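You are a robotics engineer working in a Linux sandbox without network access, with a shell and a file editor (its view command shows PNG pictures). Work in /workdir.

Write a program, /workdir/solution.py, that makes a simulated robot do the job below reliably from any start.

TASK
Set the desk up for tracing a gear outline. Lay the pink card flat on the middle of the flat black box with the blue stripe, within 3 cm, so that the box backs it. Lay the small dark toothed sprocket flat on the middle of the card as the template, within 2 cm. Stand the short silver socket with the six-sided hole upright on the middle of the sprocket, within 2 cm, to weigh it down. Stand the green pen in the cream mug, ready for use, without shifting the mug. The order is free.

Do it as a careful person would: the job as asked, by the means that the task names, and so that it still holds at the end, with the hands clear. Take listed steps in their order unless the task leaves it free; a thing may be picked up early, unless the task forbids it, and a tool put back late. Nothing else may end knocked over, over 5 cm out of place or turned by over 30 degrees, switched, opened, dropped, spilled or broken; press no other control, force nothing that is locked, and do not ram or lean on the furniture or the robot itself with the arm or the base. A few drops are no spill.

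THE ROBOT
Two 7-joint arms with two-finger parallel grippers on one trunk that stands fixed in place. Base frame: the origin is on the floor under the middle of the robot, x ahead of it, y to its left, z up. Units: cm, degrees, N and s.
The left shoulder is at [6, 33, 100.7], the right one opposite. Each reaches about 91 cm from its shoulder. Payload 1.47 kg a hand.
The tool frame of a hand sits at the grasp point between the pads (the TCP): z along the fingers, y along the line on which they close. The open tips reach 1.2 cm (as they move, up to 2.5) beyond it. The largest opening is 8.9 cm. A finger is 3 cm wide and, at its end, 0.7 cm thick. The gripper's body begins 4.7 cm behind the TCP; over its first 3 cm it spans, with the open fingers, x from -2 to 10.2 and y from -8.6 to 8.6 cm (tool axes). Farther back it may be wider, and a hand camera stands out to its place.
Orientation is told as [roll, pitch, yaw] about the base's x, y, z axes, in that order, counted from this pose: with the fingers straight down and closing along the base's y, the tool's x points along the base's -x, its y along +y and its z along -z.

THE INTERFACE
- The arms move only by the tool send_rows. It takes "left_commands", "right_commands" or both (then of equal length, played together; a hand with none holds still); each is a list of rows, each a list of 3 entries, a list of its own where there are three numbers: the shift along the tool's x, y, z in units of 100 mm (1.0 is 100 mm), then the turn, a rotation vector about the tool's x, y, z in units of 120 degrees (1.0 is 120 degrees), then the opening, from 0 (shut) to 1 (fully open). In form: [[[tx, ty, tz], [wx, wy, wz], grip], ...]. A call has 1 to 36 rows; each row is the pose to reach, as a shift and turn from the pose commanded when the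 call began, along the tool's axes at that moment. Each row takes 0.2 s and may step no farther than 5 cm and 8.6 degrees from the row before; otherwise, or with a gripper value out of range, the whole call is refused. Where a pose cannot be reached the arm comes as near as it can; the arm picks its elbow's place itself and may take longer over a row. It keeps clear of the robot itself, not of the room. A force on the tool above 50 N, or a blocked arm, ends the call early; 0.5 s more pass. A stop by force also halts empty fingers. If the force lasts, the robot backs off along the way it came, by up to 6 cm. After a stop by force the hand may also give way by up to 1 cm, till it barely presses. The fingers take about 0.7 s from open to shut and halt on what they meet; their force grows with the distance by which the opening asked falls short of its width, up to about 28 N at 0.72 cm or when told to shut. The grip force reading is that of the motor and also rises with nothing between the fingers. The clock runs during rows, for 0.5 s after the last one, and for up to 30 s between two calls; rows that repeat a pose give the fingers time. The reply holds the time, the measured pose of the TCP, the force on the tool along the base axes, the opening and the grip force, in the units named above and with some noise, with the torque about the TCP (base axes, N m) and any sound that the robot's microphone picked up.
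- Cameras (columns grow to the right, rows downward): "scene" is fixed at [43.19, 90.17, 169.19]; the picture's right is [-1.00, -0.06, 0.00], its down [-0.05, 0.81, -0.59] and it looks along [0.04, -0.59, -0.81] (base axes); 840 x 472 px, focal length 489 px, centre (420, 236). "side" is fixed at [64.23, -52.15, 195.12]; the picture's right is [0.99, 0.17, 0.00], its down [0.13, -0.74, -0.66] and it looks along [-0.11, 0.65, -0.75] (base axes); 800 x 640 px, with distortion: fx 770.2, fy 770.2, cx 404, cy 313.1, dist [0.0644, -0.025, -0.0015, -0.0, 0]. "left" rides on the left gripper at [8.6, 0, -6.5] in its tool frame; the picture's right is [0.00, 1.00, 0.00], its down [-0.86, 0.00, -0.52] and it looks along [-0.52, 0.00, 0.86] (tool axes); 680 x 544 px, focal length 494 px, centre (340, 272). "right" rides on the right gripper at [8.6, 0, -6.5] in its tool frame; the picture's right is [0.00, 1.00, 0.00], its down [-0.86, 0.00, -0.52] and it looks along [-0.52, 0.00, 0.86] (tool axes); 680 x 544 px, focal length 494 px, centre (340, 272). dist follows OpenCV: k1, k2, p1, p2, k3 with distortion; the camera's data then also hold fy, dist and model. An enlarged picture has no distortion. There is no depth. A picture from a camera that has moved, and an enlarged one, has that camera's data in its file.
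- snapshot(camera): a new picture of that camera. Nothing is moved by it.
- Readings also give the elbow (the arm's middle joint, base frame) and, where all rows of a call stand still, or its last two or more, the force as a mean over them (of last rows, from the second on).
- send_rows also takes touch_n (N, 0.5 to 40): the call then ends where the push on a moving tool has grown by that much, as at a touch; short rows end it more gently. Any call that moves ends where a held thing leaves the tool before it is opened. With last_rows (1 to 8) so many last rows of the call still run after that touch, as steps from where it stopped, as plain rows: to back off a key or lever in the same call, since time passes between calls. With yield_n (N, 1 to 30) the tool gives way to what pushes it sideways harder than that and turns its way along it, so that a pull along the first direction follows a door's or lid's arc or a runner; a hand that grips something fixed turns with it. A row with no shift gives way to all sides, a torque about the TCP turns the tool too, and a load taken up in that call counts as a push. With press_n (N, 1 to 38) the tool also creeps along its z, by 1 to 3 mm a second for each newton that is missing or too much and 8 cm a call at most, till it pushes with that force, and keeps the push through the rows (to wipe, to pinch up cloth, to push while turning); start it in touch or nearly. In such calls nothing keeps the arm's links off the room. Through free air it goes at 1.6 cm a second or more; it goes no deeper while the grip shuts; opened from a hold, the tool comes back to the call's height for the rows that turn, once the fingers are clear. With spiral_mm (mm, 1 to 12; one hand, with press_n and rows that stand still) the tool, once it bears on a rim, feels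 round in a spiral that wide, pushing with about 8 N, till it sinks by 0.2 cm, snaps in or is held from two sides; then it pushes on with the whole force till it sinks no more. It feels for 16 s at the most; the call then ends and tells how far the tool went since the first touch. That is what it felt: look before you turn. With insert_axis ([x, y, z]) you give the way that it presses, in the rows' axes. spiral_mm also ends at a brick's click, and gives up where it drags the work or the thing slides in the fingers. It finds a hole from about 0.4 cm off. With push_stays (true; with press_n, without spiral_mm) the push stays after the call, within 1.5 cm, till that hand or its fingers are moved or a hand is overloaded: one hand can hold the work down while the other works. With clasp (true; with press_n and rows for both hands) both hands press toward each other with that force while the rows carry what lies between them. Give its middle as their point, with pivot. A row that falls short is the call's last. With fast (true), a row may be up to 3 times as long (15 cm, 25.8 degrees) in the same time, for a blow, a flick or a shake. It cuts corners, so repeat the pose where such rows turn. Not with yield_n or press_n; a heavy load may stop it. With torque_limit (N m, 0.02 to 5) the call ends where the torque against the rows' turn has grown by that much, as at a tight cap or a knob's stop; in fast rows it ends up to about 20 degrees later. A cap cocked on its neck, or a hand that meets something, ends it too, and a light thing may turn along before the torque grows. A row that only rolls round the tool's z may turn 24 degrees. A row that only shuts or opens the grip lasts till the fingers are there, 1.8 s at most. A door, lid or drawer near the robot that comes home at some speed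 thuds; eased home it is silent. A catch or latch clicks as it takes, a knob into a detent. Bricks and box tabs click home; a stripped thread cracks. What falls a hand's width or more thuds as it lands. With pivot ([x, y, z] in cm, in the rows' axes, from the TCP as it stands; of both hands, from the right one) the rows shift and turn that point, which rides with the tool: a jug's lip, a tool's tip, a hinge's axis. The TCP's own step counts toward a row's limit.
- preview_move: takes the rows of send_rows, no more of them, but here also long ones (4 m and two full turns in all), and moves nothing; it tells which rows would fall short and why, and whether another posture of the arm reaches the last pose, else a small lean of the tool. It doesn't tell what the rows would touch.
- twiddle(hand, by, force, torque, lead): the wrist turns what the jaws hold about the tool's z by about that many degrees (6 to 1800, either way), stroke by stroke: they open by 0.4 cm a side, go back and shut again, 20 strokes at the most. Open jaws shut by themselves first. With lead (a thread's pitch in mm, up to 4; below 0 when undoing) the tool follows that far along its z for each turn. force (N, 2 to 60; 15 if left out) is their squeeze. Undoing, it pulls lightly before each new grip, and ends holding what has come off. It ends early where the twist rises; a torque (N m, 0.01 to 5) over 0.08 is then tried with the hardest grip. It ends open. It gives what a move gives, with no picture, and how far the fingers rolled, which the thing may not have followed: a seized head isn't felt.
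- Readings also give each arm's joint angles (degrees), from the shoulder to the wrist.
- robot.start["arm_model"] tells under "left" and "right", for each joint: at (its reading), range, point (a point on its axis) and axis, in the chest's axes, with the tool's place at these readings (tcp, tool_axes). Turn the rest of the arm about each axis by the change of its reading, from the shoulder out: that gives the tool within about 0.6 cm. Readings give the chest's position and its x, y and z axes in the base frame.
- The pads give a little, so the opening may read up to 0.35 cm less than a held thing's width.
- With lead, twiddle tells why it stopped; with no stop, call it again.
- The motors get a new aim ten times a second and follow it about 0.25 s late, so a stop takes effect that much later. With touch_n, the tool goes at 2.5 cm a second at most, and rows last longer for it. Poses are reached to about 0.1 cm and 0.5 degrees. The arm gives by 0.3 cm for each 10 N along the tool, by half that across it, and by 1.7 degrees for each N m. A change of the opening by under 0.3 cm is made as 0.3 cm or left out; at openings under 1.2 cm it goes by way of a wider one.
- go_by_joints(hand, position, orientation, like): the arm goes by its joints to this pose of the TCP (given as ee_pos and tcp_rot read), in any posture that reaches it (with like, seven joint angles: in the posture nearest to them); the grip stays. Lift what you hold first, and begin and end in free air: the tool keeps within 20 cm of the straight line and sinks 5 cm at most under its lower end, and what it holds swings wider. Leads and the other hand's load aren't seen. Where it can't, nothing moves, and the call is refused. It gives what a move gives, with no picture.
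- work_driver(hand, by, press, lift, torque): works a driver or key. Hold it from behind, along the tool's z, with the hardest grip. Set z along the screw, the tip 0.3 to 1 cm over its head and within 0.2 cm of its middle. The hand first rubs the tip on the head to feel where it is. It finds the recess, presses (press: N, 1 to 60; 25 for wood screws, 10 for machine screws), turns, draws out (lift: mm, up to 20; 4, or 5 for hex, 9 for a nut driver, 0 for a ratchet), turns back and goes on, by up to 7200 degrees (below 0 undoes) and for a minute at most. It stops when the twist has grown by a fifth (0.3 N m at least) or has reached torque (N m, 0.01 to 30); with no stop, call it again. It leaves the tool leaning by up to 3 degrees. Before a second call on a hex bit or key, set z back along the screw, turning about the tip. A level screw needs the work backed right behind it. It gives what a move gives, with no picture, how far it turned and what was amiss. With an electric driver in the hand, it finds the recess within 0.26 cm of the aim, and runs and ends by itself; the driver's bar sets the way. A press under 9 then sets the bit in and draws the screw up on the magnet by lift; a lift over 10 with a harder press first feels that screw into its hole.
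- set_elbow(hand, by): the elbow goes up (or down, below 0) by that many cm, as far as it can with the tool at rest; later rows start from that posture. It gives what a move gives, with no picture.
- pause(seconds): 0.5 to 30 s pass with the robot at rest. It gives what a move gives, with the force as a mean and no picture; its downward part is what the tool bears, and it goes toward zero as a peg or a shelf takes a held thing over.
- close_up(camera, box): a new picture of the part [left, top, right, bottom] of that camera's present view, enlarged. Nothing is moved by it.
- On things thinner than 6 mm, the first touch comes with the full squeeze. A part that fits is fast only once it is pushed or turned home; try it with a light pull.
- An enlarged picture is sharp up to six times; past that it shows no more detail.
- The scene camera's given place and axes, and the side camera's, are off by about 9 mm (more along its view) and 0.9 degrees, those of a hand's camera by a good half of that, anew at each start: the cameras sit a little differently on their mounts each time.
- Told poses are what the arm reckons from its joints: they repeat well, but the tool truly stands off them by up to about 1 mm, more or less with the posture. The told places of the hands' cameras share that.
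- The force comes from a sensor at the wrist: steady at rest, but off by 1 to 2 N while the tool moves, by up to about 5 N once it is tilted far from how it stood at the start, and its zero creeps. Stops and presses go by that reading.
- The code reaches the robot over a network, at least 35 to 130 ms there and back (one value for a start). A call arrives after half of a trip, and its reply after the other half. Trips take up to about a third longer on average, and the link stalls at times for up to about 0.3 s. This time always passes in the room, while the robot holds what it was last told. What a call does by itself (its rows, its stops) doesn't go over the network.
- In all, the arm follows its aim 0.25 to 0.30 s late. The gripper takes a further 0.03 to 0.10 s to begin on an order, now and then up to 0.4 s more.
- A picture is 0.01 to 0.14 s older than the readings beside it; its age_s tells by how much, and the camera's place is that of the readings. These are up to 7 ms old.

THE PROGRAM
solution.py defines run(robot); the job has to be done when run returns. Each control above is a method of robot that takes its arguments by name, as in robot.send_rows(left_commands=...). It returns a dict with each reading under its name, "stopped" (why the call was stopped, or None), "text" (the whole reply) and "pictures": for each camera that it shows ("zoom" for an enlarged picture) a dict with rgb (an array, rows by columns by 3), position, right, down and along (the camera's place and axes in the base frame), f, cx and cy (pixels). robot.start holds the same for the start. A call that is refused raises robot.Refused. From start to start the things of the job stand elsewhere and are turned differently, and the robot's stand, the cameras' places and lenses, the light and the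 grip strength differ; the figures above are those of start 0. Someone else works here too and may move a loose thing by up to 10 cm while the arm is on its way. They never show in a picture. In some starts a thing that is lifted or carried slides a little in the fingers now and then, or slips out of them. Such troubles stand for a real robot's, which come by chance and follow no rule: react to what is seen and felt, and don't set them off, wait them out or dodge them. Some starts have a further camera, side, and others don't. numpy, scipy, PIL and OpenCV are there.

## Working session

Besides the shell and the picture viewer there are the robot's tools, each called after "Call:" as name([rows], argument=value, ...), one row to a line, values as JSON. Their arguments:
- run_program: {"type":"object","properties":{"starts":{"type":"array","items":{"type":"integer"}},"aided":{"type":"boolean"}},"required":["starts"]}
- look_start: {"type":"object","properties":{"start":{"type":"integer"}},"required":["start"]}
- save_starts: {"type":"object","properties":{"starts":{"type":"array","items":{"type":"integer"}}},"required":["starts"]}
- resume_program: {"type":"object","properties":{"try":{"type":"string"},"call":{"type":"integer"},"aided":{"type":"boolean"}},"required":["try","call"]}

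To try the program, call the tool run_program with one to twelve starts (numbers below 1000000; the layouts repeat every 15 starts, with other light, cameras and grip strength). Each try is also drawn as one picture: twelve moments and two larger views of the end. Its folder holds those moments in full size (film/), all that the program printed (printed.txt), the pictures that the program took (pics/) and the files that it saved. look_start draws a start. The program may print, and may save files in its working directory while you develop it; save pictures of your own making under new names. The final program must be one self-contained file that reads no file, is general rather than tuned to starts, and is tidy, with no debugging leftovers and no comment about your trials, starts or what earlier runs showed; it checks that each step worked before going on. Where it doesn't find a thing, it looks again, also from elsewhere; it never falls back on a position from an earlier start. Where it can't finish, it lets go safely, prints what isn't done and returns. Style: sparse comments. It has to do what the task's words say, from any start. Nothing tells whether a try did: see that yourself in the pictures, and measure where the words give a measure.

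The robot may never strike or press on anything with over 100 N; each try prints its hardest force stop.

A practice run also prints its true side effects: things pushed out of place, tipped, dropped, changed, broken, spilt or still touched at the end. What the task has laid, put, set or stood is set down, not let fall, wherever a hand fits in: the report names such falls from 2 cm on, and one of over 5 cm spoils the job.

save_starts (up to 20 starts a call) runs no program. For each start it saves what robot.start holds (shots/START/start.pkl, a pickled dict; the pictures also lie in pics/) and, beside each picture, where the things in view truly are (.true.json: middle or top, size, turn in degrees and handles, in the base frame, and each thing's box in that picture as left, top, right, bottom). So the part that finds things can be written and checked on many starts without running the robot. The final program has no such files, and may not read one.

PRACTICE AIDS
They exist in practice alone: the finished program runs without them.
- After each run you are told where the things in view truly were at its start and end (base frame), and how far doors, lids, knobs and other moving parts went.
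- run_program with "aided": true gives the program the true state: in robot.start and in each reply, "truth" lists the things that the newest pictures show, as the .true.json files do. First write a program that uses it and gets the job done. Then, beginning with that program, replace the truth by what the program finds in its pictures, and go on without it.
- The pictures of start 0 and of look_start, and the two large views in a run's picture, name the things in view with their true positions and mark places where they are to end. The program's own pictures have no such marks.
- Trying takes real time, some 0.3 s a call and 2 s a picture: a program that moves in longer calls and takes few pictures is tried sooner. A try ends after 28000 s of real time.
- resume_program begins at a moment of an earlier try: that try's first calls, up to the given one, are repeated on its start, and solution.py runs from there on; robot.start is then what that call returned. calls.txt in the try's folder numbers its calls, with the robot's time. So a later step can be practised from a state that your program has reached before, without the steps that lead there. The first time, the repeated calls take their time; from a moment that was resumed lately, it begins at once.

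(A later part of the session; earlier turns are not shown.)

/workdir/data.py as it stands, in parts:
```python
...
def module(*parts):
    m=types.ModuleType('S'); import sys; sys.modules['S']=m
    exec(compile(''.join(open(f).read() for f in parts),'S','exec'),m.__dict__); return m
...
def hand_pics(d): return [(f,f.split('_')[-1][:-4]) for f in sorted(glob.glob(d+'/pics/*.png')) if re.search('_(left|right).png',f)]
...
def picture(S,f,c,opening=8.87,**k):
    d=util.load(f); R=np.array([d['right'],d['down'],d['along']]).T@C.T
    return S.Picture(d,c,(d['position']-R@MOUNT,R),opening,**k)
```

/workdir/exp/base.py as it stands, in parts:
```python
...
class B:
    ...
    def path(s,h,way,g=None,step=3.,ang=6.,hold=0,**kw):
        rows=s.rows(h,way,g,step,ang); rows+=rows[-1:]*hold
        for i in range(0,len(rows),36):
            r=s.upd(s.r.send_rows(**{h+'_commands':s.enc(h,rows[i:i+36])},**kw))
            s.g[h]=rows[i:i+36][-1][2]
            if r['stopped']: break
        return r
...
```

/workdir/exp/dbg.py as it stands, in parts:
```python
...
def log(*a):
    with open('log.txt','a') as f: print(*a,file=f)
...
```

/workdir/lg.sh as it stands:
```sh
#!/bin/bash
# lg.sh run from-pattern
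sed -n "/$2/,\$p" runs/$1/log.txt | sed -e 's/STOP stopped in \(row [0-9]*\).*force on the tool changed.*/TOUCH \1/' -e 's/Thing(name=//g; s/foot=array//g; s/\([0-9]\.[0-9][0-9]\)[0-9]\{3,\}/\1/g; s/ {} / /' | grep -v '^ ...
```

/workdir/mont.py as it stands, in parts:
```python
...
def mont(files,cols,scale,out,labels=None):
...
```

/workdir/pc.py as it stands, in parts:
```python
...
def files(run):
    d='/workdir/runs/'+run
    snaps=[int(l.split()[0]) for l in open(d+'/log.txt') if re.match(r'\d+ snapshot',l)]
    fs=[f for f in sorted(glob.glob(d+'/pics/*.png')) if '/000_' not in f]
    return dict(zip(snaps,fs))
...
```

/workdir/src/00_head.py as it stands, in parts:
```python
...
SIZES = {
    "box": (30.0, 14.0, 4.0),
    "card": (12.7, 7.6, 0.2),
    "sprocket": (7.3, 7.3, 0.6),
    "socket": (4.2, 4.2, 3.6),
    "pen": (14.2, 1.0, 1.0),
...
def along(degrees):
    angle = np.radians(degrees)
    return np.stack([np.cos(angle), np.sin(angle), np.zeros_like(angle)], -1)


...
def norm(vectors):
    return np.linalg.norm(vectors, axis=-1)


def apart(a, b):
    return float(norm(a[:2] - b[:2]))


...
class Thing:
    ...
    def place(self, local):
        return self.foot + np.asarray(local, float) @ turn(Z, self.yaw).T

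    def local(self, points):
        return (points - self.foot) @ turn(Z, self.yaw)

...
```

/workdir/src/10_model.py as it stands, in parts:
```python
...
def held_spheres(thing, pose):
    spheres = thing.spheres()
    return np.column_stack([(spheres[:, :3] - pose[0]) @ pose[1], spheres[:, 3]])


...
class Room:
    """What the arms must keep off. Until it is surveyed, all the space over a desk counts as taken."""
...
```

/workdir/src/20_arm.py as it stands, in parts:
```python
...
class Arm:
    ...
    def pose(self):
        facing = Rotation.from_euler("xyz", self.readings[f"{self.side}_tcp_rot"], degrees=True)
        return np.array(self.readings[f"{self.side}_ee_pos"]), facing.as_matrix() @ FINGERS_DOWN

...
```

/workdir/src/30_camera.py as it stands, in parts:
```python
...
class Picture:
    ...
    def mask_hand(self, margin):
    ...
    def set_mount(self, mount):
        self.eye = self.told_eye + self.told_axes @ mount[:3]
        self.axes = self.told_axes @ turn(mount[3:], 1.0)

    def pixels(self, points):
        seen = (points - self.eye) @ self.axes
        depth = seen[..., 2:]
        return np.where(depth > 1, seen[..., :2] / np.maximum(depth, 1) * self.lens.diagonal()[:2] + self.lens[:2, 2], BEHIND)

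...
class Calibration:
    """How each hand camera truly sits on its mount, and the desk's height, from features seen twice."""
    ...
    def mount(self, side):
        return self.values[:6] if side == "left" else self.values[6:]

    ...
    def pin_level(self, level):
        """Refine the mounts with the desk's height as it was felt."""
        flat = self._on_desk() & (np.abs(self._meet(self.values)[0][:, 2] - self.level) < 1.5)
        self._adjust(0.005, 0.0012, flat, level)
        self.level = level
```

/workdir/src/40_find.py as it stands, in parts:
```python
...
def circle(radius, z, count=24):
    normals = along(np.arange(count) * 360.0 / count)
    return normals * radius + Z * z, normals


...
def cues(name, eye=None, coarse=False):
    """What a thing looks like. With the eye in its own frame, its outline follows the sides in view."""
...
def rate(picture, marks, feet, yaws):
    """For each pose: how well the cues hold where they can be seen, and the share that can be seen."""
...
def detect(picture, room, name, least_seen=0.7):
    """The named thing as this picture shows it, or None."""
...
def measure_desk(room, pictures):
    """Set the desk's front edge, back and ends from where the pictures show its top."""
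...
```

```bash
cd /workdir && ./lg.sh 013_start13 'survey' 230 | head -190
```

```text
>> survey
1 t3.8 go_by left 0 [27.37, 45.35, 128.46] [0.2, 14.9, -149.9] F [0.3, 0.0, 0.0] op 8.88 0.1 q [-30, -40, 0, 100, 0, 105, 0] 
2 t7.2 go_by right 0 [36.7, -8.33, 117.99] [-0.2, 30.8, -145.0] F [0.1, 0.0, -0.1] op 8.88 0.1 q [32, -38, 5, 127, 2, 60, 2] 
3 snapshot right card [61.0, 23.1, 82.1] y-86.0 t0 | box [77.7, 8.4, 84.0] y-166.0 t0 | sprocket [79.6, -14.4, 82.3] y40.0 t0 | socket [63.8, 45.2, 83.8] y-166.0 t0 | pen [40.3, 2.4, 82.5] y174.0 t0 | mug [44.6, 49.0, 86.7] y90.0 
4 t9.6 go_by right 0 [55.41, -12.4, 127.56] [-0.1, 39.0, -170.0] F [-0.1, -0.1, -0.5] op 8.88 0.1 q [26, -11, 0, 95, -12, 60, 19] 
5 snapshot right card [61.0, 23.1, 82.1] y-86.0 t0 | box [77.7, 8.4, 84.0] y-166.0 t0 | sprocket [79.6, -14.4, 82.3] y40.0 t0 | socket [63.8, 45.2, 83.8] y-166.0 t0 | pen [40.3, 2.4, 82.5] y174.0 t0 | mug [44.6, 49.0, 86.7] y90.0 
6 t11.1 go_by right 0 [53.39, -41.47, 127.6] [-0.3, 39.1, 164.8] F [-0.1, -0.1, -0.2] op 8.88 0.0 q [12, -23, -14, 104, -14, 60, 14] 
7 snapshot right card [61.0, 23.1, 82.1] y-86.0 t0 | box [77.7, 8.4, 84.0] y-166.0 t0 | sprocket [79.6, -14.4, 82.3] y40.0 t0 | socket [63.8, 45.2, 83.8] y-166.0 t0 | pen [40.3, 2.4, 82.5] y174.0 t0 | mug [44.6, 49.0, 86.7] y90.0 
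8 t12.6 go_by right 0 [37.03, -50.65, 119.95] [-0.2, 31.2, 159.9] F [0.0, -0.3, 0.0] op 8.88 0.0 q [3, -48, -20, 126, -18, 69, 7] 
9 snapshot right card [61.0, 23.1, 82.1] y-86.0 t0 | box [77.7, 8.4, 84.0] y-166.0 t0 | sprocket [79.6, -14.4, 82.3] y40.0 t0 | socket [63.8, 45.2, 83.8] y-166.0 t0 | pen [40.3, 2.4, 82.5] y174.0 t0 | mug [44.6, 49.0, 86.7] y90.0 
10 t15.0 go_by right 0 [27.39, -45.38, 128.51] [-0.1, 14.9, 150.0] F [0.1, -0.3, -0.1] op 8.88 0.0 q [-30, -40, 0, 100, 0, 105, 0] 
11 t16.7 go_by left 0 [36.66, 8.28, 117.99] [-0.3, 30.9, 144.8] F [0.3, 0.2, -0.3] op 8.88 0.1 q [-9, -47, 29, 125, 32, 68, -22] 
12 snapshot left card [61.0, 23.1, 82.1] y-86.0 t0 | box [77.7, 8.4, 84.0] y-166.0 t0 | sprocket [79.6, -14.4, 82.3] y40.0 t0 | socket [63.8, 45.2, 83.8] y-166.0 t0 | pen [40.3, 2.4, 82.5] y174.0 t0 | mug [44.6, 49.0, 86.7] y90.0 
13 t19.2 go_by left 0 [55.39, 12.48, 127.5] [-0.1, 38.9, 169.8] F [0.3, 0.2, -0.3] op 8.88 0.1 q [-6, -13, 27, 95, -2, 59, 12] 
14 snapshot left card [61.0, 23.1, 82.1] y-86.0 t0 | box [77.7, 8.4, 84.0] y-166.0 t0 | sprocket [79.6, -14.4, 82.3] y40.0 t0 | socket [63.8, 45.2, 83.8] y-166.0 t0 | pen [40.3, 2.4, 82.5] y174.0 t0 | mug [44.6, 49.0, 86.7] y90.0 
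15 t21.4 go_by left 0 [53.55, 41.17, 127.61] [-0.1, 39.2, -165.4] F [0.4, -0.1, -0.1] op 8.88 0.0 q [-17, -22, 6, 105, -1, 58, 5] 
16 snapshot left card [61.0, 23.1, 82.1] y-86.0 t0 | box [77.7, 8.4, 84.0] y-166.0 t0 | sprocket [79.6, -14.4, 82.3] y40.0 t0 | socket [63.8, 45.2, 83.8] y-166.0 t0 | pen [40.3, 2.4, 82.5] y174.0 t0 | mug [44.6, 49.0, 86.7] y90.0 
17 t22.8 go_by left 0 [37.21, 50.56, 119.97] [0.1, 31.0, -160.0] F [-0.1, 0.2, -0.4] op 8.88 0.1 q [-20, -44, -8, 127, -2, 66, -7] 
18 snapshot left card [61.0, 23.1, 82.1] y-86.0 t0 | box [77.7, 8.4, 84.0] y-166.0 t0 | sprocket [79.6, -14.4, 82.3] y40.0 t0 | socket [63.8, 45.2, 83.8] y-166.0 t0 | pen [40.3, 2.4, 82.5] y174.0 t0 | mug [44.6, 49.0, 86.7] y90.0 
>> _feel_desk
19 t34.0 go_by left 0 [44.11, 14.85, 91.15] [-0.2, -0.1, 150.0] F [0.0, -0.3, 0.1] op 8.88 0.0 q [4, -5, 21, 132, 2, 53, -6] 
20 t35.1 send_ left 2 [44.19, 14.8, 86.71] [-0.2, 0.1, 150.1] F [0.2, -0.3, 0.1] op 3.64 0.0 q [5, -1, 21, 136, 0, 45, -4] 
21 t37.9 send_ left 20 {'touch_n': 2.5} [44.14, 14.83, 84.45] [-0.2, 0.1, 150.1] F [0.3, -0.4, 0.7] op 3.64 0.1 q [5, 2, 21, 137, -1, 41, -3] TOUCH row 11
22 t39.9 send_ left 3 [44.15, 15.19, 91.07] [0.4, -0.1, 150.1] F [0.1, -0.2, 0.0] op 3.64 0.0 q [4, -5, 20, 132, 3, 53, -7] 
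<< _feel_desk 0.2s 81.95
<< survey 16.1s 
{'box': 'box', ([77.94,  8.39, 81.95]), yaw=283.74, score=0.91), 'mug': 'mug', ([44.54, 47.3 , 81.95]), yaw=85.0, score=0.99), 'card': 'card', ([60.97, 23.06, 81.95]), yaw=93.5, score=0.83), 'pen': 'pen', ([40.4 ,  2.39, 81.95]), 
>> stand_pen
>> plan_grasp 'pen', ([40.4 ,  2.39, 81.95]), yaw=174.5, score=0.99)
<< plan_grasp 0.5s ('left', 'cost 1.9 z[ 0.  0. -1.] q[11, 7, 29, 113, -4, 61, 36]')
>> grasp 'pen', ([40.4 ,  2.39, 81.95]), yaw=174.5, score=0.99)
23 t48.3 go_by left 0 [44.98, 1.91, 94.53] [0.1, 0.1, 174.5] F [-0.2, -0.1, 0.0] op 3.64 0.1 q [12, 7, 27, 113, -4, 61, 36] 
24 t49.1 send_ left 1 [44.98, 1.92, 94.53] [0.1, 0.1, 174.4] F [0.3, -0.3, -0.1] op 3.64 0.0 q [12, 7, 27, 113, -4, 61, 36] 
25 snapshot left card [61.0, 23.1, 82.1] y-86.0 t0 | box [77.7, 8.4, 84.0] y-166.0 t0 | sprocket [79.6, -14.4, 82.3] y40.0 t0 | socket [63.8, 45.2, 83.8] y-166.0 t0 | pen [40.3, 2.4, 82.5] y174.0 t0 | mug [44.6, 49.0, 86.7] y90.0 
<< sight 0.1s 'pen', ([40.4 ,  2.48, 81.95]), yaw=173.0, score=0.92)
26 t50.7 send_ left 3 [44.98, 1.84, 88.58] [0.0, 0.0, 173.2] F [0.1, -0.2, 0.1] op 3.64 0.1 q [13, 12, 27, 118, -7, 52, 37] 
27 snapshot left card [61.0, 23.1, 82.1] y-86.0 t0 | box [77.7, 8.4, 84.0] y-166.0 t0 | sprocket [79.6, -14.4, 82.3] y40.0 t0 | socket [63.8, 45.2, 83.8] y-166.0 t0 | pen [40.3, 2.4, 82.5] y174.0 t0 | mug [44.6, 49.0, 86.7] y90.0 
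<< sight 0.1s 'pen', ([40.4 ,  2.39, 81.95]), yaw=175.0, score=0.98)
28 t52.0 send_ left 2 [45.05, 2.01, 85.77] [-0.1, -0.2, 175.0] F [0.1, -0.3, 0.2] op 3.64 0.0 q [14, 15, 26, 119, -8, 48, 40] 
29 t54.4 send_ left 10 {'touch_n': 2.5} [44.97, 1.98, 84.43] [0.0, -0.1, 175.0] F [0.2, -0.1, 0.8] op 3.64 0.1 q [14, 16, 25, 120, -9, 46, 40] TOUCH row 9
30 t55.2 send_ left 1 [44.99, 1.96, 84.52] [0.0, -0.1, 175.0] F [0.3, -0.1, 0.1] op 3.64 0.1 q [14, 16, 25, 120, -9, 46, 40] 
31 t56.5 send_ left 1 [45.01, 2.06, 84.53] [0.0, -0.1, 175.0] F [0.0, -0.3, 0.2] op 1.24 27.5 q [14, 16, 25, 120, -9, 46, 40] 
32 t57.5 send_ left 2 [45.01, 2.05, 84.53] [0.0, -0.1, 175.0] F [-0.1, -0.3, 0.2] op 1.24 27.7 q [14, 16, 25, 120, -9, 46, 40] 
33 t58.6 send_ left 2 [45.01, 1.99, 85.59] [0.0, -0.1, 175.0] F [0.2, -0.1, -0.1] op 1.24 27.8 q [14, 15, 26, 119, -9, 48, 40] 
34 t59.8 send_ left 3 [45.0, 2.01, 91.49] [0.0, -0.2, 175.0] F [0.4, -0.1, -0.1] op 1.24 27.2 q [13, 9, 26, 115, -5, 56, 37] 
<< grasp 0.3s 
35 t62.9 go_by left 0 [47.25, 37.3, 104.79] [0.1, 46.1, -75.0] F [0.6, -0.7, 0.1] op 1.2 28.0 q [11, 1, 5, 109, -38, 96, 126] 
36 snapshot left card [61.0, 23.1, 82.1] y-86.0 t0 | box [77.7, 8.4, 84.0] y-166.0 t0 | sprocket [79.6, -14.4, 82.3] y40.0 t0 | socket [63.8, 45.2, 83.8] y-166.0 t0 | pen [47.7, 35.5, 100.0] y-76.0 t46 | mug [44.6, 49.0, 86.7] y90
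<< sight 0.1s 'mug', ([44.6 , 47.24, 81.95]), yaw=95.0, score=0.89)
37 t65.0 send_ left 6 [44.76, 46.63, 105.98] [-0.5, 78.1, -75.5] F [0.9, -0.9, 0.4] op 1.2 27.6 q [11, 6, 4, 119, -63, 106, 132] 
38 t69.7 send_ left 20 {'touch_n': 2.5} [44.8, 46.64, 96.02] [-0.6, 77.9, -75.6] F [1.2, -0.8, 0.7] op 1.2 27.3 q [15, 16, -2, 123, -60, 99, 143] 
39 t72.6 send_ left 19 {'touch_n': 1.5} [44.8, 46.63, 94.65] [-0.5, 77.9, -75.5] F [0.9, -0.8, 0.9] op 1.2 27.7 q [15, 17, -2, 123, -60, 98, 145] TOUCH row 12
40 t74.8 send_ left 6 [44.8, 46.63, 94.65] [-0.5, 77.9, -75.5] F [0.8, -0.9, 0.6] op 3.0 0.1 q [15, 17, -2, 123, -60, 98, 145] 
41 t76.7 send_ left 6 [44.74, 46.66, 100.56] [-0.5, 77.9, -75.5] F [0.7, -0.9, 0.2] op 3.0 0.1 q [16, 10, -2, 122, -61, 102, 138] 
42 t79.1 send_ left 8 [47.28, 37.15, 104.83] [0.0, 46.3, -75.0] F [0.5, -0.5, 0.5] op 3.0 0.1 q [16, 2, 0, 109, -38, 96, 126] 
43 snapshot left card [61.0, 23.1, 82.1] y-86.0 t0 | box [77.7, 8.4, 84.0] y-166.0 t0 | sprocket [79.6, -14.4, 82.3] y40.0 t0 | socket [63.8, 45.2, 83.8] y-166.0 t0 | pen [44.2, 47.9, 88.5] y-74.0 t55 | mug [44.6, 49.0, 86.7] y90.
<< sight 0.2s 'mug', ([44.52, 47.19, 81.95]), yaw=85.0, score=0.83)
green 5.86
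<< stand_pen 1.5s 
>> lay_card
>> slide_to_edge 'card', ([60.97, 23.06, 81.95]), yaw=93.5, score=0.83) 'box', ([77.94,  8.39, 81.95]), yaw=283.74, score=0.91)
>> plan_pinch 'card', ([31.2 , 23.06, 81.95]), yaw=93.5, score=0.83) 'box', ([77.94,  8.39, 81.95]), yaw=283.74, score=0.91)
<< plan_pinch 1.1s ('right', 'cost 9.0 z[ 0.94  0.34 -0.  ] q[78, 46, 24, 118, -110, 100, -113]')
>> slide 'card', ([60.97, 23.06, 81.95]), yaw=93.5, score=0.83)
44 t84.0 go_by left 0 [62.6, 23.03, 94.64] [0.1, 0.1, 179.8] F [0.2, -0.4, 0.2] op 3.0 0.1 q [2, 21, 9, 93, -4, 66, 12] 
45 t85.1 send_ left 1 [62.6, 23.02, 94.63] [0.1, 0.1, 179.9] F [0.1, -0.4, 0.2] op 3.6 0.0 q [2, 21, 9, 93, -4, 66, 12] 
46 snapshot left card [61.0, 23.1, 82.1] y-86.0 t0 | box [77.7, 8.4, 84.0] y-166.0 t0 | sprocket [79.6, -14.4, 82.3] y40.0 t0 | socket [63.8, 45.2, 83.8] y-166.0 t0 | pen [44.2, 47.9, 88.5] y-74.0 t55 | mug [44.6, 49.0, 86.7] y90.
<< sight 0.1s 'card', ([61.15, 23.28, 81.95]), yaw=93.5, score=0.96)
47 t86.7 send_ left 4 [62.74, 23.28, 85.43] [0.0, 0.1, 179.9] F [0.1, -0.3, 0.5] op 3.6 0.1 q [3, 27, 8, 100, -5, 53, 13] 
48 t88.6 send_ left 7 {'touch_n': 2.5} [62.78, 23.28, 84.65] [0.0, 0.1, 179.9] F [-0.1, -0.2, 0.9] op 3.6 0.1 q [3, 28, 8, 100, -5, 52, 13] TOUCH row 6
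49 t96.4 send_ left 36 {'press_n': 4.0} [43.93, 23.22, 84.64] [0.0, 0.2, 179.9] F [2.0, 0.6, 4.5] op 3.6 0.3 q [4, -4, 11, 143, 1, 40, 14] 
50 t100.9 send_ left 19 {'press_n': 4.0} [34.27, 22.97, 84.67] [0.0, 0.1, 179.8] F [1.2, 0.1, 3.9] op 3.6 0.2 q [8, -22, 12, 160, 7, 42, 14] 
51 t101.9 send_ left 2 [34.23, 23.02, 85.49] [0.1, 0.1, 179.9] F [0.1, -0.5, 0.0] op 3.6 0.0 q [8, -24, 12, 160, 7, 44, 14] 
52 t103.1 send_ left 3 [34.29, 23.06, 94.53] [0.2, 0.2, 179.9] F [0.2, -0.4, 0.1] op 3.6 0.2 q [8, -34, 10, 151, 6, 63, 14] 
53 snapshot left card [35.4, 22.9, 82.1] y-86.0 t0 | box [77.7, 8.4, 84.0] y-166.0 t0 | sprocket [79.6, -14.4, 82.3] y40.0 t0 | socket [63.8, 45.2, 83.8] y-166.0 t0 | pen [44.2, 47.9, 88.5] y-74.0 t55 | mug [44.6, 49.0, 86.7] y90.
<< sight 0.1s 'card', ([35.53, 23.  , 81.95]), yaw=94.5, score=1.0)
54 pause {'seconds': 0.6}
55 snapshot left card [35.4, 22.9, 82.1] y-86.0 t0 | box [77.7, 8.4, 84.0] y-166.0 t0 | sprocket [79.6, -14.4, 82.3] y40.0 t0 | socket [63.8, 45.2, 83.8] y-166.0 t0 | pen [44.2, 47.9, 88.5] y-74.0 t55 | mug [44.6, 49.0, 86.7] y90.
<< sight 0.1s 'card', ([35.53, 23.  , 81.95]), yaw=94.5, score=1.0)
<< slide 0.3s 
<< slide_to_edge 1.9s 
<< lay_card 1.9s 
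>> lay_card
>> slide_to_edge 'card', ([35.53, 23.  , 81.95]), yaw=94.5, score=1.0) 'box', ([77.94,  8.39, 81.95]), yaw=283.74, score=0.91)
>> plan_pinch 'card', ([31.2 , 23.  , 81.95]), yaw=94.5, score=1.0) 'box', ([77.94,  8.39, 81.95]), yaw=283.74, score=0.91)
<< plan_pinch 1.2s ('right', 'cost 9.0 z[ 0.94  0.34 -0.  ] q[78, 46, 24, 118, -110, 100, -113]')
>> slide 'card', ([35.53, 23.  , 81.95]), yaw=94.5, score=1.0)
56 t107.7 go_by left 0 [37.17, 22.96, 94.58] [0.1, 0.0, 179.9] F [0.0, -0.6, 0.1] op 3.6 0.1 q [7, -27, 10, 146, 5, 61, 13] 
57 snapshot left card [35.4, 22.9, 82.1] y-86.0 t0 | box [77.7, 8.4, 84.0] y-166.0 t0 | sprocket [79.6, -14.4, 82.3] y40.0 t0 | socket [63.8, 45.2, 83.8] y-166.0 t0 | pen [44.2, 47.9, 88.5] y-74.0 t55 | mug [44.6, 49.0, 86.7] y90.
<< sight 0.1s 'card', ([35.57, 23.05, 81.95]), yaw=94.0, score=0.93)
58 t109.3 send_ left 4 [37.15, 23.03, 85.44] [0.1, 0.0, 179.9] F [0.3, -0.5, 0.2] op 3.6 0.1 q [7, -18, 11, 155, 5, 42, 14] 
59 t111.0 send_ left 7 {'touch_n': 2.5} [37.18, 23.01, 84.69] [0.1, 0.1, 179.9] F [0.1, -0.5, 0.7] op 3.6 0.1 q [7, -16, 12, 155, 5, 41, 14] TOUCH row 5
60 t114.5 send_ left 14 {'press_n': 4.0} [32.87, 22.96, 84.66] [0.1, 0.2, 179.8] F [1.7, -0.1, 4.0] op 3.6 0.2 q [9, -26, 12, 163, 8, 42, 14] 
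61 t115.5 send_ left 2 [32.78, 23.02, 85.42] [0.1, 0.1, 179.8] F [0.2, -0.4, -0.3] op 3.6 0.1 q [10, -27, 12, 162, 8, 44, 14] 
62 t116.8 send_ left 3 [32.72, 23.02, 94.43] [0.1, 0.1, 179.9] F [0.1, -0.2, -0.1] op 3.6 0.1 q [9, -37, 10, 153, 7, 64, 14] 
63 snapshot left card [31.5, 22.8, 82.1] y-86.0 t0 | box [77.7, 8.4, 84.0] y-166.0 t0 | sprocket [79.6, -14.4, 82.3] y40.0 t0 | socket [63.8, 45.2, 83.8] y-166.0 t0 | pen [44.2, 47.9, 88.5] y-74.0 t55 | mug [44.6, 49.0, 86.7] y90.
<< sight 0.1s 'card', ([31.63, 22.99, 81.95]), yaw=94.0, score=0.96)
<< slide 0.2s 
<< slide_to_edge 2.0s 
<< lay_card 2.0s 
>> lay_card
>> plan_pinch 'card', ([31.63, 22.99, 81.95]), yaw=94.0, score=0.96) 'box', ([77.94,  8.39, 81.95]), yaw=283.74, score=0.91)
<< plan_pinch 1.2s ('right', 'cost 9.0 z[ 0.94  0.34 -0.  ] q[78, 46, 24, 118, -110, 100, -113]')
64 t119.4 send_ right 1 [27.38, -45.37, 128.51] [-0.1, 15.0, 150.0] F [-0.2, -0.4, -0.2] op 3.64 0.0 q [-30, -40, 0, 100, 0, 105, 0] 
65 t121.3 go_by left 0 [27.34, 45.36, 128.51] [-0.1, 15.1, -149.9] F [-0.1, -0.2, 0.3] op 3.6 0.1 q [-30, -40, 0, 100, 0, 105, 0] 
66 t123.4 go_by right 0 [48.55, -30.44, 112.65] [15.7, -59.4, -100.7] F [0.1, -0.5, -0.1] op 3.64 0.0 q [20, -2, 13, 108, -54, 102, -54] 
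67 t124.8 go_by right 0 [49.19, -5.13, 104.23] [-80.0, -58.0, 39.6] F [0.1, -0.2, -0.8] op 3.64 0.1 q [46, 18, 18, 112, -80, 101, -80] 
68 t127.5 go_by right 0 [28.17, 20.15, 90.94] [-94.3, -14.1, 101.9] F [0.0, -0.2, -0.5] op 3.64 0.1 q [74, 37, 21, 116, -107, 99, -107] 
69 t128.6 go_by right 0 [21.03, 20.05, 82.15] [-89.9, 0.0, 110.1] F [0.0, -0.3, -0.7] op 3.64 0.1 q [77, 46, 25, 118, -110, 101, -113] 
70 t132.6 send_ right 13 {'touch_n': 4.0} [26.66, 22.13, 82.16] [-89.9, -0.1, 110.1] F [0.2, -0.3, -0.5] op 3.64 0.1 q [73, 46, 21, 115, -116, 95, -115] 
71 t133.8 send_ right 1 [26.57, 22.16, 82.16] [-89.9, -0.1, 110.1] F [0.2, -0.3, -0.4] op 0.24 24.5 q [73, 46, 21, 115, -116, 95, -115] 
72 t134.9 send_ right 2 [26.57, 22.16, 82.17] [-89.9, -0.1, 110.1] F [0.1, -0.4, -0.6] op 0.24 24.3 q [73, 46, 21, 115, -116, 95, -115] 
73 t136.5 send_ right 5 [26.65, 22.04, 89.16] [-89.8, -0.1, 110.1] F [0.1, -0.2, -0.5] op 0.24 25.0 q [72, 35, 22, 120, -113, 91, -120] 
74 t139.1 go_by right 0 [34.0, 16.8, 96.99] [-96.5, 6.6, 98.9] F [-0.1, -0.1, -0.7] op 0.24 24.7 q [65, 26, 21, 124, -111, 95, -130] 
75 go_by_joints REFUSED it found no way there; nothing moved
76 t141.7 go_by right 0 [50.82, 9.35, 95.41] [19.4, -59.5, -37.0] F [-0.1, -0.1, -0.2] op 0.24 24.5 q [51, 22, 10, 106, -78, 64, -48] 
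77 t144.8 go_by right 0 [66.87, 5.21, 111.07] [27.6, 45.1, -137.8] F [0.1, 0.0, -0.6] op 0.24 24.7 q [39, 20, -4, 88, -44, 33, 35] 
78 t147.0 go_by right 0 [68.41, 2.93, 98.98] [-40.2, 0.1, 119.7] F [-0.1, 0.1, -0.2] op 0.24 24.3 q [26, 25, 4, 97, -6, 17, 94] 
79 snapshot right card [71.7, 3.6, 95.3] y-71.0 t49 | box [77.7, 8.4, 84.0] y-166.0 t0 | sprocket [79.6, -14.4, 82.3] y40.0 t0 | socket [63.8, 45.2, 83.8] y-166.0 t0 | pen [44.2, 47.9, 88.5] y-74.0 t55 | mug [44.6, 49.0, 86.7] y90
<< sight 0.2s 'box', ([77.68,  8.24, 81.95]), yaw=283.75, score=0.65)
>> lay_down
80 t149.2 send_ right 5 [73.54, 6.99, 92.69] [-57.9, -5.3, 118.2] F [0.0, -0.2, -0.5] op 0.24 24.4 q [29, 44, 2, 92, -3, -14, 98] 
81 t153.1 send_ right 16 {'touch_n': 1.5} [73.61, 6.97, 90.82] [-57.9, -5.3, 118.2] F [0.0, -0.3, -0.2] op 0.24 24.6 q [29, 46, 2, 92, -3, -15, 97] TOUCH row 16
82 t158.3 send_ right 12 [73.61, 6.98, 90.84] [-57.9, -5.3, 118.2] F [0.0, 0.1, -0.4] op 6.8 0.2 q [29, 46, 2, 92, -3, -15, 97] 
83 t160.8 send_ right 9 [70.6, 5.06, 90.86] [-57.9, -5.3, 118.2] F [-0.1, 0.0, -0.4] op 6.8 0.1 q [28, 40, 2, 102, -2, -20, 97] 
84 t162.4 send_ right 5 [68.11, 2.71, 98.96] [-39.9, -0.2, 119.8] F [0.1, -0.3, -0.7] op 6.8 0.1 q [27, 25, 4, 98, -4, 17, 93] 
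85 snapshot right card [77.2, 8.0, 86.1] y-75.0 t0 | box [77.7, 8.4, 84.0] y-166.0 t0 | sprocket [79.6, -14.4, 82.3] y40.0 t0 | socket [63.8, 45.2, 83.8] y-166.0 t0 | pen [44.2, 47.9, 88.5] y-74.0 t55 | mug [44.6, 49.0, 86.7] y90.
<< sight 0.1s 'card', ([77.23,  8.05, 85.95]), yaw=104.5, score=0.98)
86 pause {'seconds': 0.6}
87 snapshot right card [77.2, 8.0, 86.1] y-75.0 t0 | box [77.7, 8.4, 84.0] y-166.0 t0 | sprocket [79.6, -14.4, 82.3] y40.0 t0 | socket [63.8, 45.2, 83.8] y-166.0 t0 | pen [44.2, 47.9, 88.5] y-74.0 t55 | mug [44.6, 49.0, 86.7] y90.
<< sight 0.1s 'card', ([77.23,  8.  , 85.95]), yaw=104.0, score=0.97)
<< lay_down 0.2s 
<< lay_card 3.2s 
>> stack sprocket card
>> plan_grasp 'sprocket', ([ 79.85, -14.26,  81.95]), yaw=-16.15, score=1.0)
<< plan_grasp 0.2s None
>> set_aside 'sprocket', ([ 79.85, -14.26,  81.95]), yaw=-16.15, score=1.0)
>> plan_grasp 'sprocket', ([ 79.85, -14.26,  81.95]), yaw=-16.15, score=1.0)
<< plan_grasp 0.2s ('right', 'cost 8.4 z[ 0.23  0.11 -0.97] q[12, 47, 2, 58, 2, 61, -13]')
>> grasp 'sprocket', ([ 79.85, -14.26,  81.95]), yaw=-16.15, score=1.0)
88 t167.5 go_by right 0 [77.4, -15.33, 93.9] [0.0, 15.1, -154.6] F [0.2, 0.0, -0.2] op 6.8 0.0 q [12, 46, 3, 58, 1, 60, -13] 
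89 t168.7 send_ right 1 [77.4, -15.34, 93.91] [0.0, 15.1, -154.6] F [0.1, 0.0, -0.3] op 8.88 0.1 q [12, 46, 3, 58, 1, 60, -13] 
90 t169.6 send_ right 1 [77.4, -15.33, 93.91] [0.0, 15.1, -154.6] F [0.0, 0.0, -0.1] op 8.88 0.1 q [12, 46, 3, 58, 1, 60, -13] 
91 snapshot right card [77.2, 8.0, 86.1] y-75.0 t0 | box [77.7, 8.4, 84.0] y-166.0 t0 | sprocket [79.6, -14.4, 82.3] y40.0 t0 | socket [63.8, 45.2, 83.8] y-166.0 t0 | pen [44.2, 47.9, 88.5] y-74.0 t55 | mug [44.6, 49.0, 86.7] y90.
<< sight 0.0s 'sprocket', ([ 79.97, -14.57,  81.95]), yaw=10.38, score=0.88)
92 t171.1 send_ right 3 [78.91, -15.01, 88.09] [-0.1, 15.0, -155.8] F [0.0, -0.4, -0.2] op 8.88 0.0 q [12, 53, 2, 56, 1, 56, -12] 
93 snapshot right card [77.2, 8.0, 86.1] y-75.0 t0 | box [77.7, 8.4, 84.0] y-166.0 t0 | sprocket [79.6, -14.4, 82.3] y40.0 t0 | socket [63.8, 45.2, 83.8] y-166.0 t0 | pen [44.2, 47.9, 88.5] y-74.0 t55 | mug [44.6, 49.0, 86.7] y90.
<< sight 0.0s 'sprocket', ([ 80.06, -14.6 ,  81.95]), yaw=-18.46, score=0.67)
94 t172.6 send_ right 3 [80.0, -14.58, 84.64] [-0.2, 14.9, -156.8] F [-0.1, -0.2, 0.0] op 8.88 0.0 q [12, 59, 2, 51, 1, 55, -11] 
95 t174.6 send_ right 8 {'touch_n': 2.5} [80.01, -14.62, 83.58] [-0.1, 14.9, -156.8] F [0.0, -0.2, -0.2] op 8.88 0.2 q [12, 60, 2, 52, 1, 54, -11] TOUCH row 7
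96 t175.5 send_ right 1 [80.01, -14.6, 84.13] [0.1, 15.1, -157.1] F [-0.2, -0.6, -0.6] op 8.88 0.0 q [12, 59, 2, 52, 1, 54, -10] 
97 t177.2 send_ right 1 [80.05, -14.55, 84.28] [0.0, 15.3, -157.1] F [-0.7, 0.3, 2.4] op 7.24 27.8 q [12, 59, 2, 52, 1, 54, -10] 
98 t178.3 send_ right 2 [80.04, -14.55, 84.27] [0.0, 15.3, -157.1] F [1.1, -0.3, 1.9] op 7.24 27.7 q [12, 59, 2, 52, 1, 54, -10] 
99 t179.5 send_ right 2 [80.03, -14.58, 85.18] [0.0, 15.3, -157.1] F [-0.2, -0.1, -1.3] op 7.24 28.2 q [12, 58, 2, 52, 1, 55, -10] 
100 t180.9 send_ right 4 [78.55, -15.18, 90.94] [0.0, 14.8, -157.1] F [0.1, -0.3, -1.7] op 7.24 27.9 q [12, 51, 2, 55, 1, 59, -10] 
<< grasp 0.2s 
101 t184.2 go_by right 0 [53.94, -3.16, 97.28] [-0.8, 14.3, -38.3] F [0.1, -0.1, -1.1] op 7.24 27.4 q [18, 24, 11, 84, 9, 79, -116] 
102 t185.1 go_by right 0 [53.15, -2.99, 97.75] [-0.2, 14.8, -33.5] F [0.3, 0.0, -1.0] op 7.24 27.8 q [18, 23, 12, 85, 9, 80, -120] 
>> set_down
103 t187.3 send_ right 8 [50.05, -0.95, 85.23] [0.2, 15.0, -33.4] F [0.1, 0.0, -1.1] op 7.24 27.3 q [22, 26, 11, 102, 10, 59, -121] 
104 t189.7 send_ right 12 {'touch_n': 2.5} [50.08, -1.0, 84.28] [0.1, 15.0, -33.4] F [0.6, 0.4, -0.1] op 7.24 27.6 q [22, 27, 11, 102, 10, 58, -121] TOUCH row 9
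105 t191.5 send_ right 6 [50.05, -1.0, 84.27] [0.1, 15.0, -33.4] F [-0.1, 0.0, -0.3] op 8.64 0.0 q [22, 27, 11, 102, 10, 58, -121] 
106 t193.9 send_ right 9 [53.18, -3.03, 97.67] [0.0, 15.0, -33.4] F [0.2, 0.1, -0.3] op 8.64 0.0 q [18, 23, 11, 85, 9, 79, -120] 
107 snapshot right card [77.2, 8.0, 86.1] y-75.0 t0 | box [77.7, 8.4, 84.0] y-166.0 t0 | sprocket [50.4, -1.2, 82.3] y162.0 t0 | socket [63.8, 45.2, 83.8] y-166.0 t0 | pen [44.2, 47.9, 88.5] y-74.0 t55 | mug [44.6, 49.0, 86.7] y90
<< sight 0.0s 'sprocket', ([50.53, -1.2 , 81.95]), yaw=-3.46, score=1.0)
<< set_down 0.1s 
<< set_aside 0.7s 
<< stack 0.9s 
>> stack sprocket card
>> plan_grasp 'sprocket', ([50.53, -1.2 , 81.95]), yaw=-3.46, score=1.0)
<< plan_grasp 1.2s ('left', 'cost 4.0 z[ 0.08 -0.25 -0.97] q[-2, 9, 36, 117, 6, 44, -43]')
>> grasp 'sprocket', ([50.53, -1.2 , 81.95]), yaw=-3.46, score=1.0)
108 t198.1 go_by right 0 [49.37, -31.02, 117.59] [1.4, 5.1, -119.7] F [0.0, 0.1, -0.2] op 8.64 0.1 q [-4, -8, 4, 93, 4, 92, -60] 
109 t200.1 go_by right 0 [27.38, -45.29, 128.51] [-0.2, 14.9, 149.7] F [-0.2, 0.1, -0.3] op 8.64 0.0 q [-31, -40, 0, 100, 0, 105, 0] 
110 t201.5 go_by left 0 [50.65, 29.52, 113.1] [-6.0, 9.8, 156.2] F [0.4, -0.1, 0.0] op 3.6 0.2 q [-16, -15, 18, 108, 3, 75, -22] 
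111 t203.0 go_by left 0 [49.69, 1.23, 93.87] [0.0, 15.0, 107.3] F [0.3, -0.2, 0.7] op 3.6 0.1 q [2, 8, 32, 117, 7, 44, -44] 
112 t204.2 send_ left 1 [49.76, 1.31, 93.85] [0.1, 15.1, 107.4] F [0.2, 0.0, 0.1] op 8.88 0.1 q [2, 8, 32, 117, 7, 44, -44] 
113 t205.0 send_ left 1 [49.76, 1.31, 93.85] [0.1, 15.1, 107.4] F [0.1, -0.1, 0.1] op 8.88 0.0 q [2, 8, 32, 117, 7, 44, -44] 
114 snapshot left card [77.2, 8.0, 86.1] y-75.0 t0 | box [77.7, 8.4, 84.0] y-166.0 t0 | sprocket [50.4, -1.2, 82.3] y162.0 t0 | socket [63.8, 45.2, 83.8] y-166.0 t0 | pen [44.2, 47.9, 88.5] y-74.0 t55 | mug [44.6, 49.0, 86.7] y90.
<< sight 0.0s 'sprocket', ([50.74, -1.14, 81.95]), yaw=-3.46, score=1.0)
115 t206.4 send_ left 3 [50.47, -0.18, 88.01] [0.1, 15.0, 107.4] F [0.3, -0.1, 0.1] op 8.88 0.2 q [2, 17, 34, 118, 0, 36, -39] 
116 snapshot left card [77.2, 8.0, 86.1] y-75.0 t0 | box [77.7, 8.4, 84.0] y-166.0 t0 | sprocket [50.4, -1.2, 82.3] y162.0 t0 | socket [63.8, 45.2, 83.8] y-166.0 t0 | pen [44.2, 47.9, 88.5] y-74.0 t55 | mug [44.6, 49.0, 86.7] y90.
<< sight 0.0s 'sprocket', ([50.7 , -1.12, 81.95]), yaw=-3.46, score=1.0)
117 t207.8 send_ left 3 [50.72, -1.11, 84.57] [0.1, 15.0, 107.4] F [0.3, -0.2, 0.1] op 8.88 0.0 q [4, 22, 32, 118, -4, 32, -36] 
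118 t209.8 send_ left 8 {'touch_n': 2.5} [50.76, -1.1, 83.55] [0.0, 15.0, 107.4] F [0.3, -0.1, 0.7] op 8.88 0.4 q [5, 24, 31, 118, -5, 30, -36] TOUCH row 7
119 t210.7 send_ left 1 [50.63, -1.12, 84.16] [0.1, 15.0, 107.4] F [0.3, -0.2, -0.3] op 8.88 0.0 q [5, 23, 32, 118, -4, 31, -36] 
120 t212.2 send_ left 1 [50.64, -1.11, 84.18] [0.1, 15.1, 107.3] F [0.3, -0.3, -0.1] op 7.16 27.7 q [5, 23, 32, 118, -4, 31, -36] 
121 t213.3 send_ left 2 [50.64, -1.11, 84.18] [0.1, 15.1, 107.4] F [0.5, -0.3, -0.2] op 7.16 27.5 q [5, 23, 32, 118, -4, 31, -36] 
122 t214.5 send_ left 2 [50.65, -1.15, 85.13] [0.1, 15.1, 107.3] F [0.4, 0.1, -1.0] op 7.16 28.1 q [4, 22, 32, 118, -4, 32, -36] 
123 t215.9 send_ left 4 [50.19, 0.43, 90.98] [0.1, 15.1, 107.4] F [0.2, 0.0, -1.1] op 7.16 27.9 q [0, 13, 35, 117, 3, 40, -41] 
```

```bash
cd /workdir && cat > ds.py <<'EOF'
"""offline dataset from logged runs"""
import glob,re,os,pickle,json,numpy as np,data,pc
def src(): return data.module(*sorted(glob.glob('/workdir/src/*.py')))
def parse(run):
    F=pc.files(run); op={'left':8.87,'right':8.87}; out=[]; level=81.95; ctx=[]
    for l in open(f'/workdir/runs/{run}/log.txt'):
        m=re.match(r'\d+ t\S+ \S+ (left|right) .* op (\S+)',l)
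        if m: op[m[1]]=float(m[2])
        m=re.match(r'<< _feel_desk \S+ (\S+)',l)
        if m: level=float(m[1])
        m=re.match(r'(\d+) snapshot (left|right) ?(.*)',l)
        if m and int(m[1]) in F:
            T={}
            for p in m[3].split(' | '):
                q=re.match(r'(\w+) (\[.*\]) y(\S+) t(\S+)',p)
                if q: T[q[1]]=(np.array(json.loads(q[2])),float(q[3]),float(q[4]))
            out.append(dict(run=run,n=int(m[1]),f=F[int(m[1])],side=m[2],opening=op[m[2]],truth=T,asked=[]))
        m=re.match(r'>> sight (\w+)',l)
        if m and out: out[-1]['asked'].append(m[1])
    return out,level
def load(run,S):
    cf=f'/workdir/runs/{run}/ds.pkl'
    if os.path.exists(cf): return pickle.load(open(cf,'rb'))
    rows,level=parse(run)
    first=[data.picture(S,f,c) for f,c in data.hand_pics(f'/workdir/runs/{run}') if '/000_' in f]
    sv=[r for r in rows if not r['asked']][:8]
    P=first+[data.picture(S,r['f'],r['side']) for r in sv]
    cal=S.Calibration(P); cal.pin_level(level)
    room=S.Room(); room.level=level
    for p in P: p.mask_hand(.25)
    S.measure_desk(room,P)
    for r in rows: r.update(mount=cal.mount(r['side']).copy(),level=level,desk=(room.front,room.back,room.ends),tone=[p.desk_tone for p in P if p.camera==r['side']][-1])
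    pickle.dump(rows,open(cf,'wb')); return rows
def things(S,r):
    T={}
    for n,(c,y,t) in r['truth'].items():
        if n not in S.SIZES: continue
        c=c.copy(); c[2]-=S.SIZES[n][2]/2+(82-r['level'])
        if n=='mug': c-=1.9*S.along(y)
        if n=='box': y+=90
        T[n]=S.Thing(n,c,y); T[n].tilt=t
    return T
def build(S,r):
    p=data.picture(S,r['f'],r['side'],r['opening'],desk_tone=r['tone'])
    T=things(S,r); room=S.Room(); room.level=r['level']; room.front,room.back,room.ends=r['desk']
    held=[n for n,t in T.items() if np.linalg.norm(t.middle-p.pose[0])<9 and n not in('box','mug') and (t.tilt>20 or t.foot[2]>87.5) and abs(r['opening']-{'pen':1.15,'card':.25,'sprocket':7.2,'socket':4.17}[n])<.25]
    for n in held:
        t=T.pop(n)
        if n!='pen' and n!='card': p.load=S.held_spheres(t,p.pose)
    if 'pen' in T and T['pen'].tilt>20: T.pop('pen')
    p.set_mount(r['mount']); p.mask_hand(.25)
    room.things.update(T); return p,room,T,held
def runs(lo=9): return [os.path.basename(d) for d in sorted(glob.glob('/workdir/runs/*')) if int(os.path.basename(d)[:3])>=lo and os.path.exists(d+'/log.txt') and '<< survey' in open(d+'/log.txt').read()]
if __name__=='__main__':
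    S=src()
    for run in runs(): print(run,len(load(run,S)))
EOF
time python3 ds.py
cat > ev.py <<'EOF'
import sys,ds,numpy as np,copy
S=ds.src(); name=sys.argv[1]; lo=int(sys.argv[2]) if len(sys.argv)>2 else 9
quiet=len(sys.argv)>3
np.set_printoptions(precision=2,suppress=True)
stats=[]
for run in ds.runs(lo):
    for r in ds.load(run,S):
        if not r['truth']: continue
        p,room,T,held=ds.build(S,r)
        t=T.get(name); room.things.pop(name,None)
        d=S.detect(p,room,name,0.4 if r['asked'] else 0.7)
        sc,seen=(S.rate(p,S.cues(name,t.local(p.eye)),t.foot[None],np.array([t.yaw])) if t else ([0],[0]))
        if not d and seen[0]<.5: continue
        err=S.apart(d.foot,t.foot) if d and t else -1
        v=(t.top-p.eye) if t else np.ones(3); dist=np.linalg.norm(v); sl=np.degrees(np.arccos(-v[2]/dist))
        stats.append((err,d.score if d else 0,dist,sl,name in r['asked']))
        if quiet and d and 0<=err<.6 and d.score>.75: continue
        print(run,r['n'],r['side'][0],'ASK' if name in r['asked'] else '   ',held,'dist %.0f slant %.0f z%.1f seen %.2f'%(dist,sl,t.foot[2] if t else 0,seen[0]),('score %.2f err %.2f'%(d.score,err)) if d else 'NONE', 'FALSE %s'%d.foot if d and (err>2 or err<0) else '')
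s=np.array(stats); ok=(s[:,0]>=0)&(s[:,0]<2)
print('n',len(s),'found',ok.sum(),'median err %.2f score %.2f'%(np.median(s[ok,0]),np.median(s[ok,1])))
EOF
python3 ev.py box
```

```text
009_start0 13
009_start9 8
010_start0 11
010_start9 11
011_start0 23
011_start9 10
013_start0 29
013_start1 28
013_start13 34
013_start4 33
009_start0 12 l     [] dist 59 slant 29 z81.9 seen 0.77 score 0.71 err 0.16 
009_start0 14 l     [] dist 54 slant 17 z81.9 seen 1.00 score 0.94 err 0.16 
009_start0 33 r     [] dist 40 slant 35 z81.9 seen 0.63 score 0.68 err 0.00 
009_start9 6 r     [] dist 54 slant 19 z82.0 seen 1.00 score 0.97 err 0.12 
009_start9 13 l     [] dist 54 slant 16 z82.0 seen 1.00 score 0.99 err 0.14 
010_start0 14 l     [] dist 59 slant 28 z81.9 seen 0.77 score 0.71 err 0.13 
010_start0 16 l     [] dist 53 slant 14 z81.9 seen 1.00 score 0.96 err 0.16 
010_start9 6 r     [] dist 54 slant 19 z81.9 seen 1.00 score 0.97 err 0.16 
010_start9 15 l     [] dist 54 slant 16 z81.9 seen 1.00 score 0.98 err 0.24 
011_start0 14 l     [] dist 59 slant 28 z81.9 seen 0.75 score 0.70 err 0.18 
011_start0 16 l     [] dist 53 slant 14 z81.9 seen 1.00 score 0.96 err 0.15 
011_start0 69 l     [] dist 49 slant 94 z81.9 seen 0.71 NONE 
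011_start0 71 l     [] dist 47 slant 95 z81.9 seen 0.58 NONE 
011_start0 78 l     ['card'] dist 24 slant 42 z81.9 seen 0.61 NONE 
011_start9 6 r     [] dist 55 slant 19 z82.0 seen 1.00 score 0.93 err 0.20 
011_start9 15 l     [] dist 54 slant 16 z82.0 seen 1.00 score 0.97 err 0.23 
013_start0 14 l     [] dist 59 slant 28 z81.9 seen 0.75 score 0.70 err 0.14 
013_start0 16 l     [] dist 53 slant 13 z81.9 seen 1.00 score 0.96 err 0.13 
013_start0 87 l ASK ['card'] dist 24 slant 44 z81.9 seen 0.64 score 0.66 err 0.13 
013_start0 89 l ASK ['card'] dist 24 slant 44 z81.9 seen 0.64 score 0.66 err 0.13 
013_start0 91 l ASK ['card'] dist 27 slant 49 z81.9 seen 0.71 score 0.71 err 0.10 
013_start0 93 l ASK ['card'] dist 27 slant 49 z81.9 seen 0.71 score 0.71 err 0.13 
013_start0 95 l ASK ['card'] dist 24 slant 44 z81.9 seen 0.64 score 0.66 err 0.12 
013_start0 97 l ASK ['card'] dist 24 slant 44 z81.9 seen 0.64 score 0.67 err 4.10 FALSE [67.95 34.31 81.91]
013_start0 99 l ASK ['card'] dist 27 slant 50 z81.9 seen 0.71 score 0.71 err 0.11 
013_start0 101 l ASK ['card'] dist 27 slant 50 z81.9 seen 0.71 score 0.71 err 0.11 
013_start1 4 r     [] dist 46 slant 26 z82.0 seen 0.81 score 0.85 err 0.12 
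013_start1 6 r     [] dist 51 slant 6 z82.0 seen 1.00 score 0.93 err 0.06 
013_start1 15 l     [] dist 59 slant 29 z82.0 seen 0.67 score 0.64 err 4.23 FALSE [ 56.13 -12.47  81.96]
013_start1 72 l ASK ['card'] dist 25 slant 45 z82.0 seen 0.64 score 0.71 err 0.14 
013_start1 78 l     [] dist 25 slant 45 z82.0 seen 0.76 score 0.59 err 0.07 
013_start1 80 l     [] dist 25 slant 45 z82.0 seen 0.76 score 0.59 err 0.07 
013_start1 101 r     [] dist 23 slant 19 z82.0 seen 0.76 score 0.63 err 0.17 
013_start1 103 r     [] dist 26 slant 2 z82.0 seen 0.73 score 0.60 err 0.07 
013_start13 5 r     [] dist 59 slant 28 z82.0 seen 1.00 score 0.92 err 0.24 
013_start13 14 l     [] dist 56 slant 21 z82.0 seen 1.00 score 0.90 err 0.25 
013_start13 16 l     [] dist 66 slant 38 z82.0 seen 0.50 NONE 
013_start13 79 r ASK ['card'] dist 25 slant 45 z82.0 seen 0.67 score 0.73 err 0.24 
013_start13 85 r     [] dist 25 slant 45 z82.0 seen 0.79 score 0.63 err 0.17 
013_start13 87 r     [] dist 25 slant 45 z82.0 seen 0.79 score 0.63 err 0.19 
013_start13 125 l     ['sprocket'] dist 25 slant 6 z82.0 seen 0.65 score 0.58 err 0.29 
013_start13 130 l     [] dist 25 slant 7 z82.0 seen 0.80 score 0.67 err 0.32 
013_start13 132 l     [] dist 27 slant 0 z82.0 seen 0.93 score 0.73 err 0.31 
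013_start13 146 l     ['socket'] dist 27 slant 3 z82.0 seen 0.83 score 0.68 err 0.25 
013_start13 151 l     [] dist 27 slant 3 z82.0 seen 0.83 score 0.69 err 0.26 
013_start13 153 l     [] dist 27 slant 3 z82.0 seen 0.83 score 0.69 err 0.28 
013_start13 157 l ASK [] dist 30 slant 10 z82.0 seen 0.89 score 0.67 err 0.28 
013_start4 4 r     [] dist 48 slant 29 z82.0 seen 0.62 NONE 
013_start4 6 r     [] dist 53 slant 7 z82.0 seen 1.00 score 0.98 err 0.11 
013_start4 15 l     [] dist 55 slant 22 z82.0 seen 1.00 score 0.98 err 0.13 
013_start4 112 r ASK ['card'] dist 25 slant 43 z82.0 seen 0.65 score 0.76 err 0.16 
013_start4 118 r     [] dist 26 slant 44 z82.0 seen 0.76 score 0.63 err 0.18 
013_start4 120 r     [] dist 25 slant 44 z82.0 seen 0.76 score 0.63 err 0.17 
013_start4 143 r     ['sprocket'] dist 25 slant 21 z82.0 seen 0.55 NONE 
n 54 found 46 median err 0.16 score 0.71
real	0m28.570s
user	0m40.369s
sys	0m3.593s
```

```bash
cd /workdir && cat > ov.py <<'EOF'
"""ov.py name map run:n ... -> /tmp/ov.png"""
import sys,ds,cv2,numpy as np,mont
S=ds.src(); name=sys.argv[1]; mp=sys.argv[2]; crop=name in('socket','sprocket'); ims=[];labs=[]
for a in sys.argv[3:]:
    run,n=a.split(':'); r=[r for r in ds.load(run,S) if r['n']==int(n)][0]
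    p,room,T,held=ds.build(S,r); t=T[name]
    im=p.rgb[:,:,::-1].copy()
    m=p.maps[mp]; m=np.clip(m*255 if mp!='light' else 128+m*90,0,255).astype(np.uint8); m=cv2.cvtColor(m,cv2.COLOR_GRAY2BGR); m[p.unblocked==0,0]=120
    if crop:
        c=p.pixels(t.top); h=int(494*(4.2 if name=='socket' else 5.5)/np.linalg.norm(t.top-p.eye)); k=160/h
        M=np.array([[k,0,160-k*c[0]],[0,k,160-k*c[1]]]); im,m=(cv2.warpAffine(x,M,(320,320),flags=cv2.INTER_CUBIC) for x in(im,m))
    else: M=np.array([[1,0,0],[0,1,0.]])
    for cue in S.cues(name,t.local(p.eye)):
        for pts,col in((cue.inner,(0,255,0)),(cue.outer,(0,0,255))):
            for q in p.pixels(t.place(pts)): q=M@[*q,1]; cv2.circle(m,(int(q[0]),int(q[1])),1 if crop else 2,col,-1)
    ims+=[im,m]; labs+=[a,'']
mont.mont(ims,6 if crop else 4,1 if crop else .6,'/tmp/ov.png',labs)
EOF
python3 ov.py box "black or blue" 013_start0:97 013_start0:99 013_start1:15 013_start13:79 013_start13:157 013_start4:112
```

```text
(no output)
```

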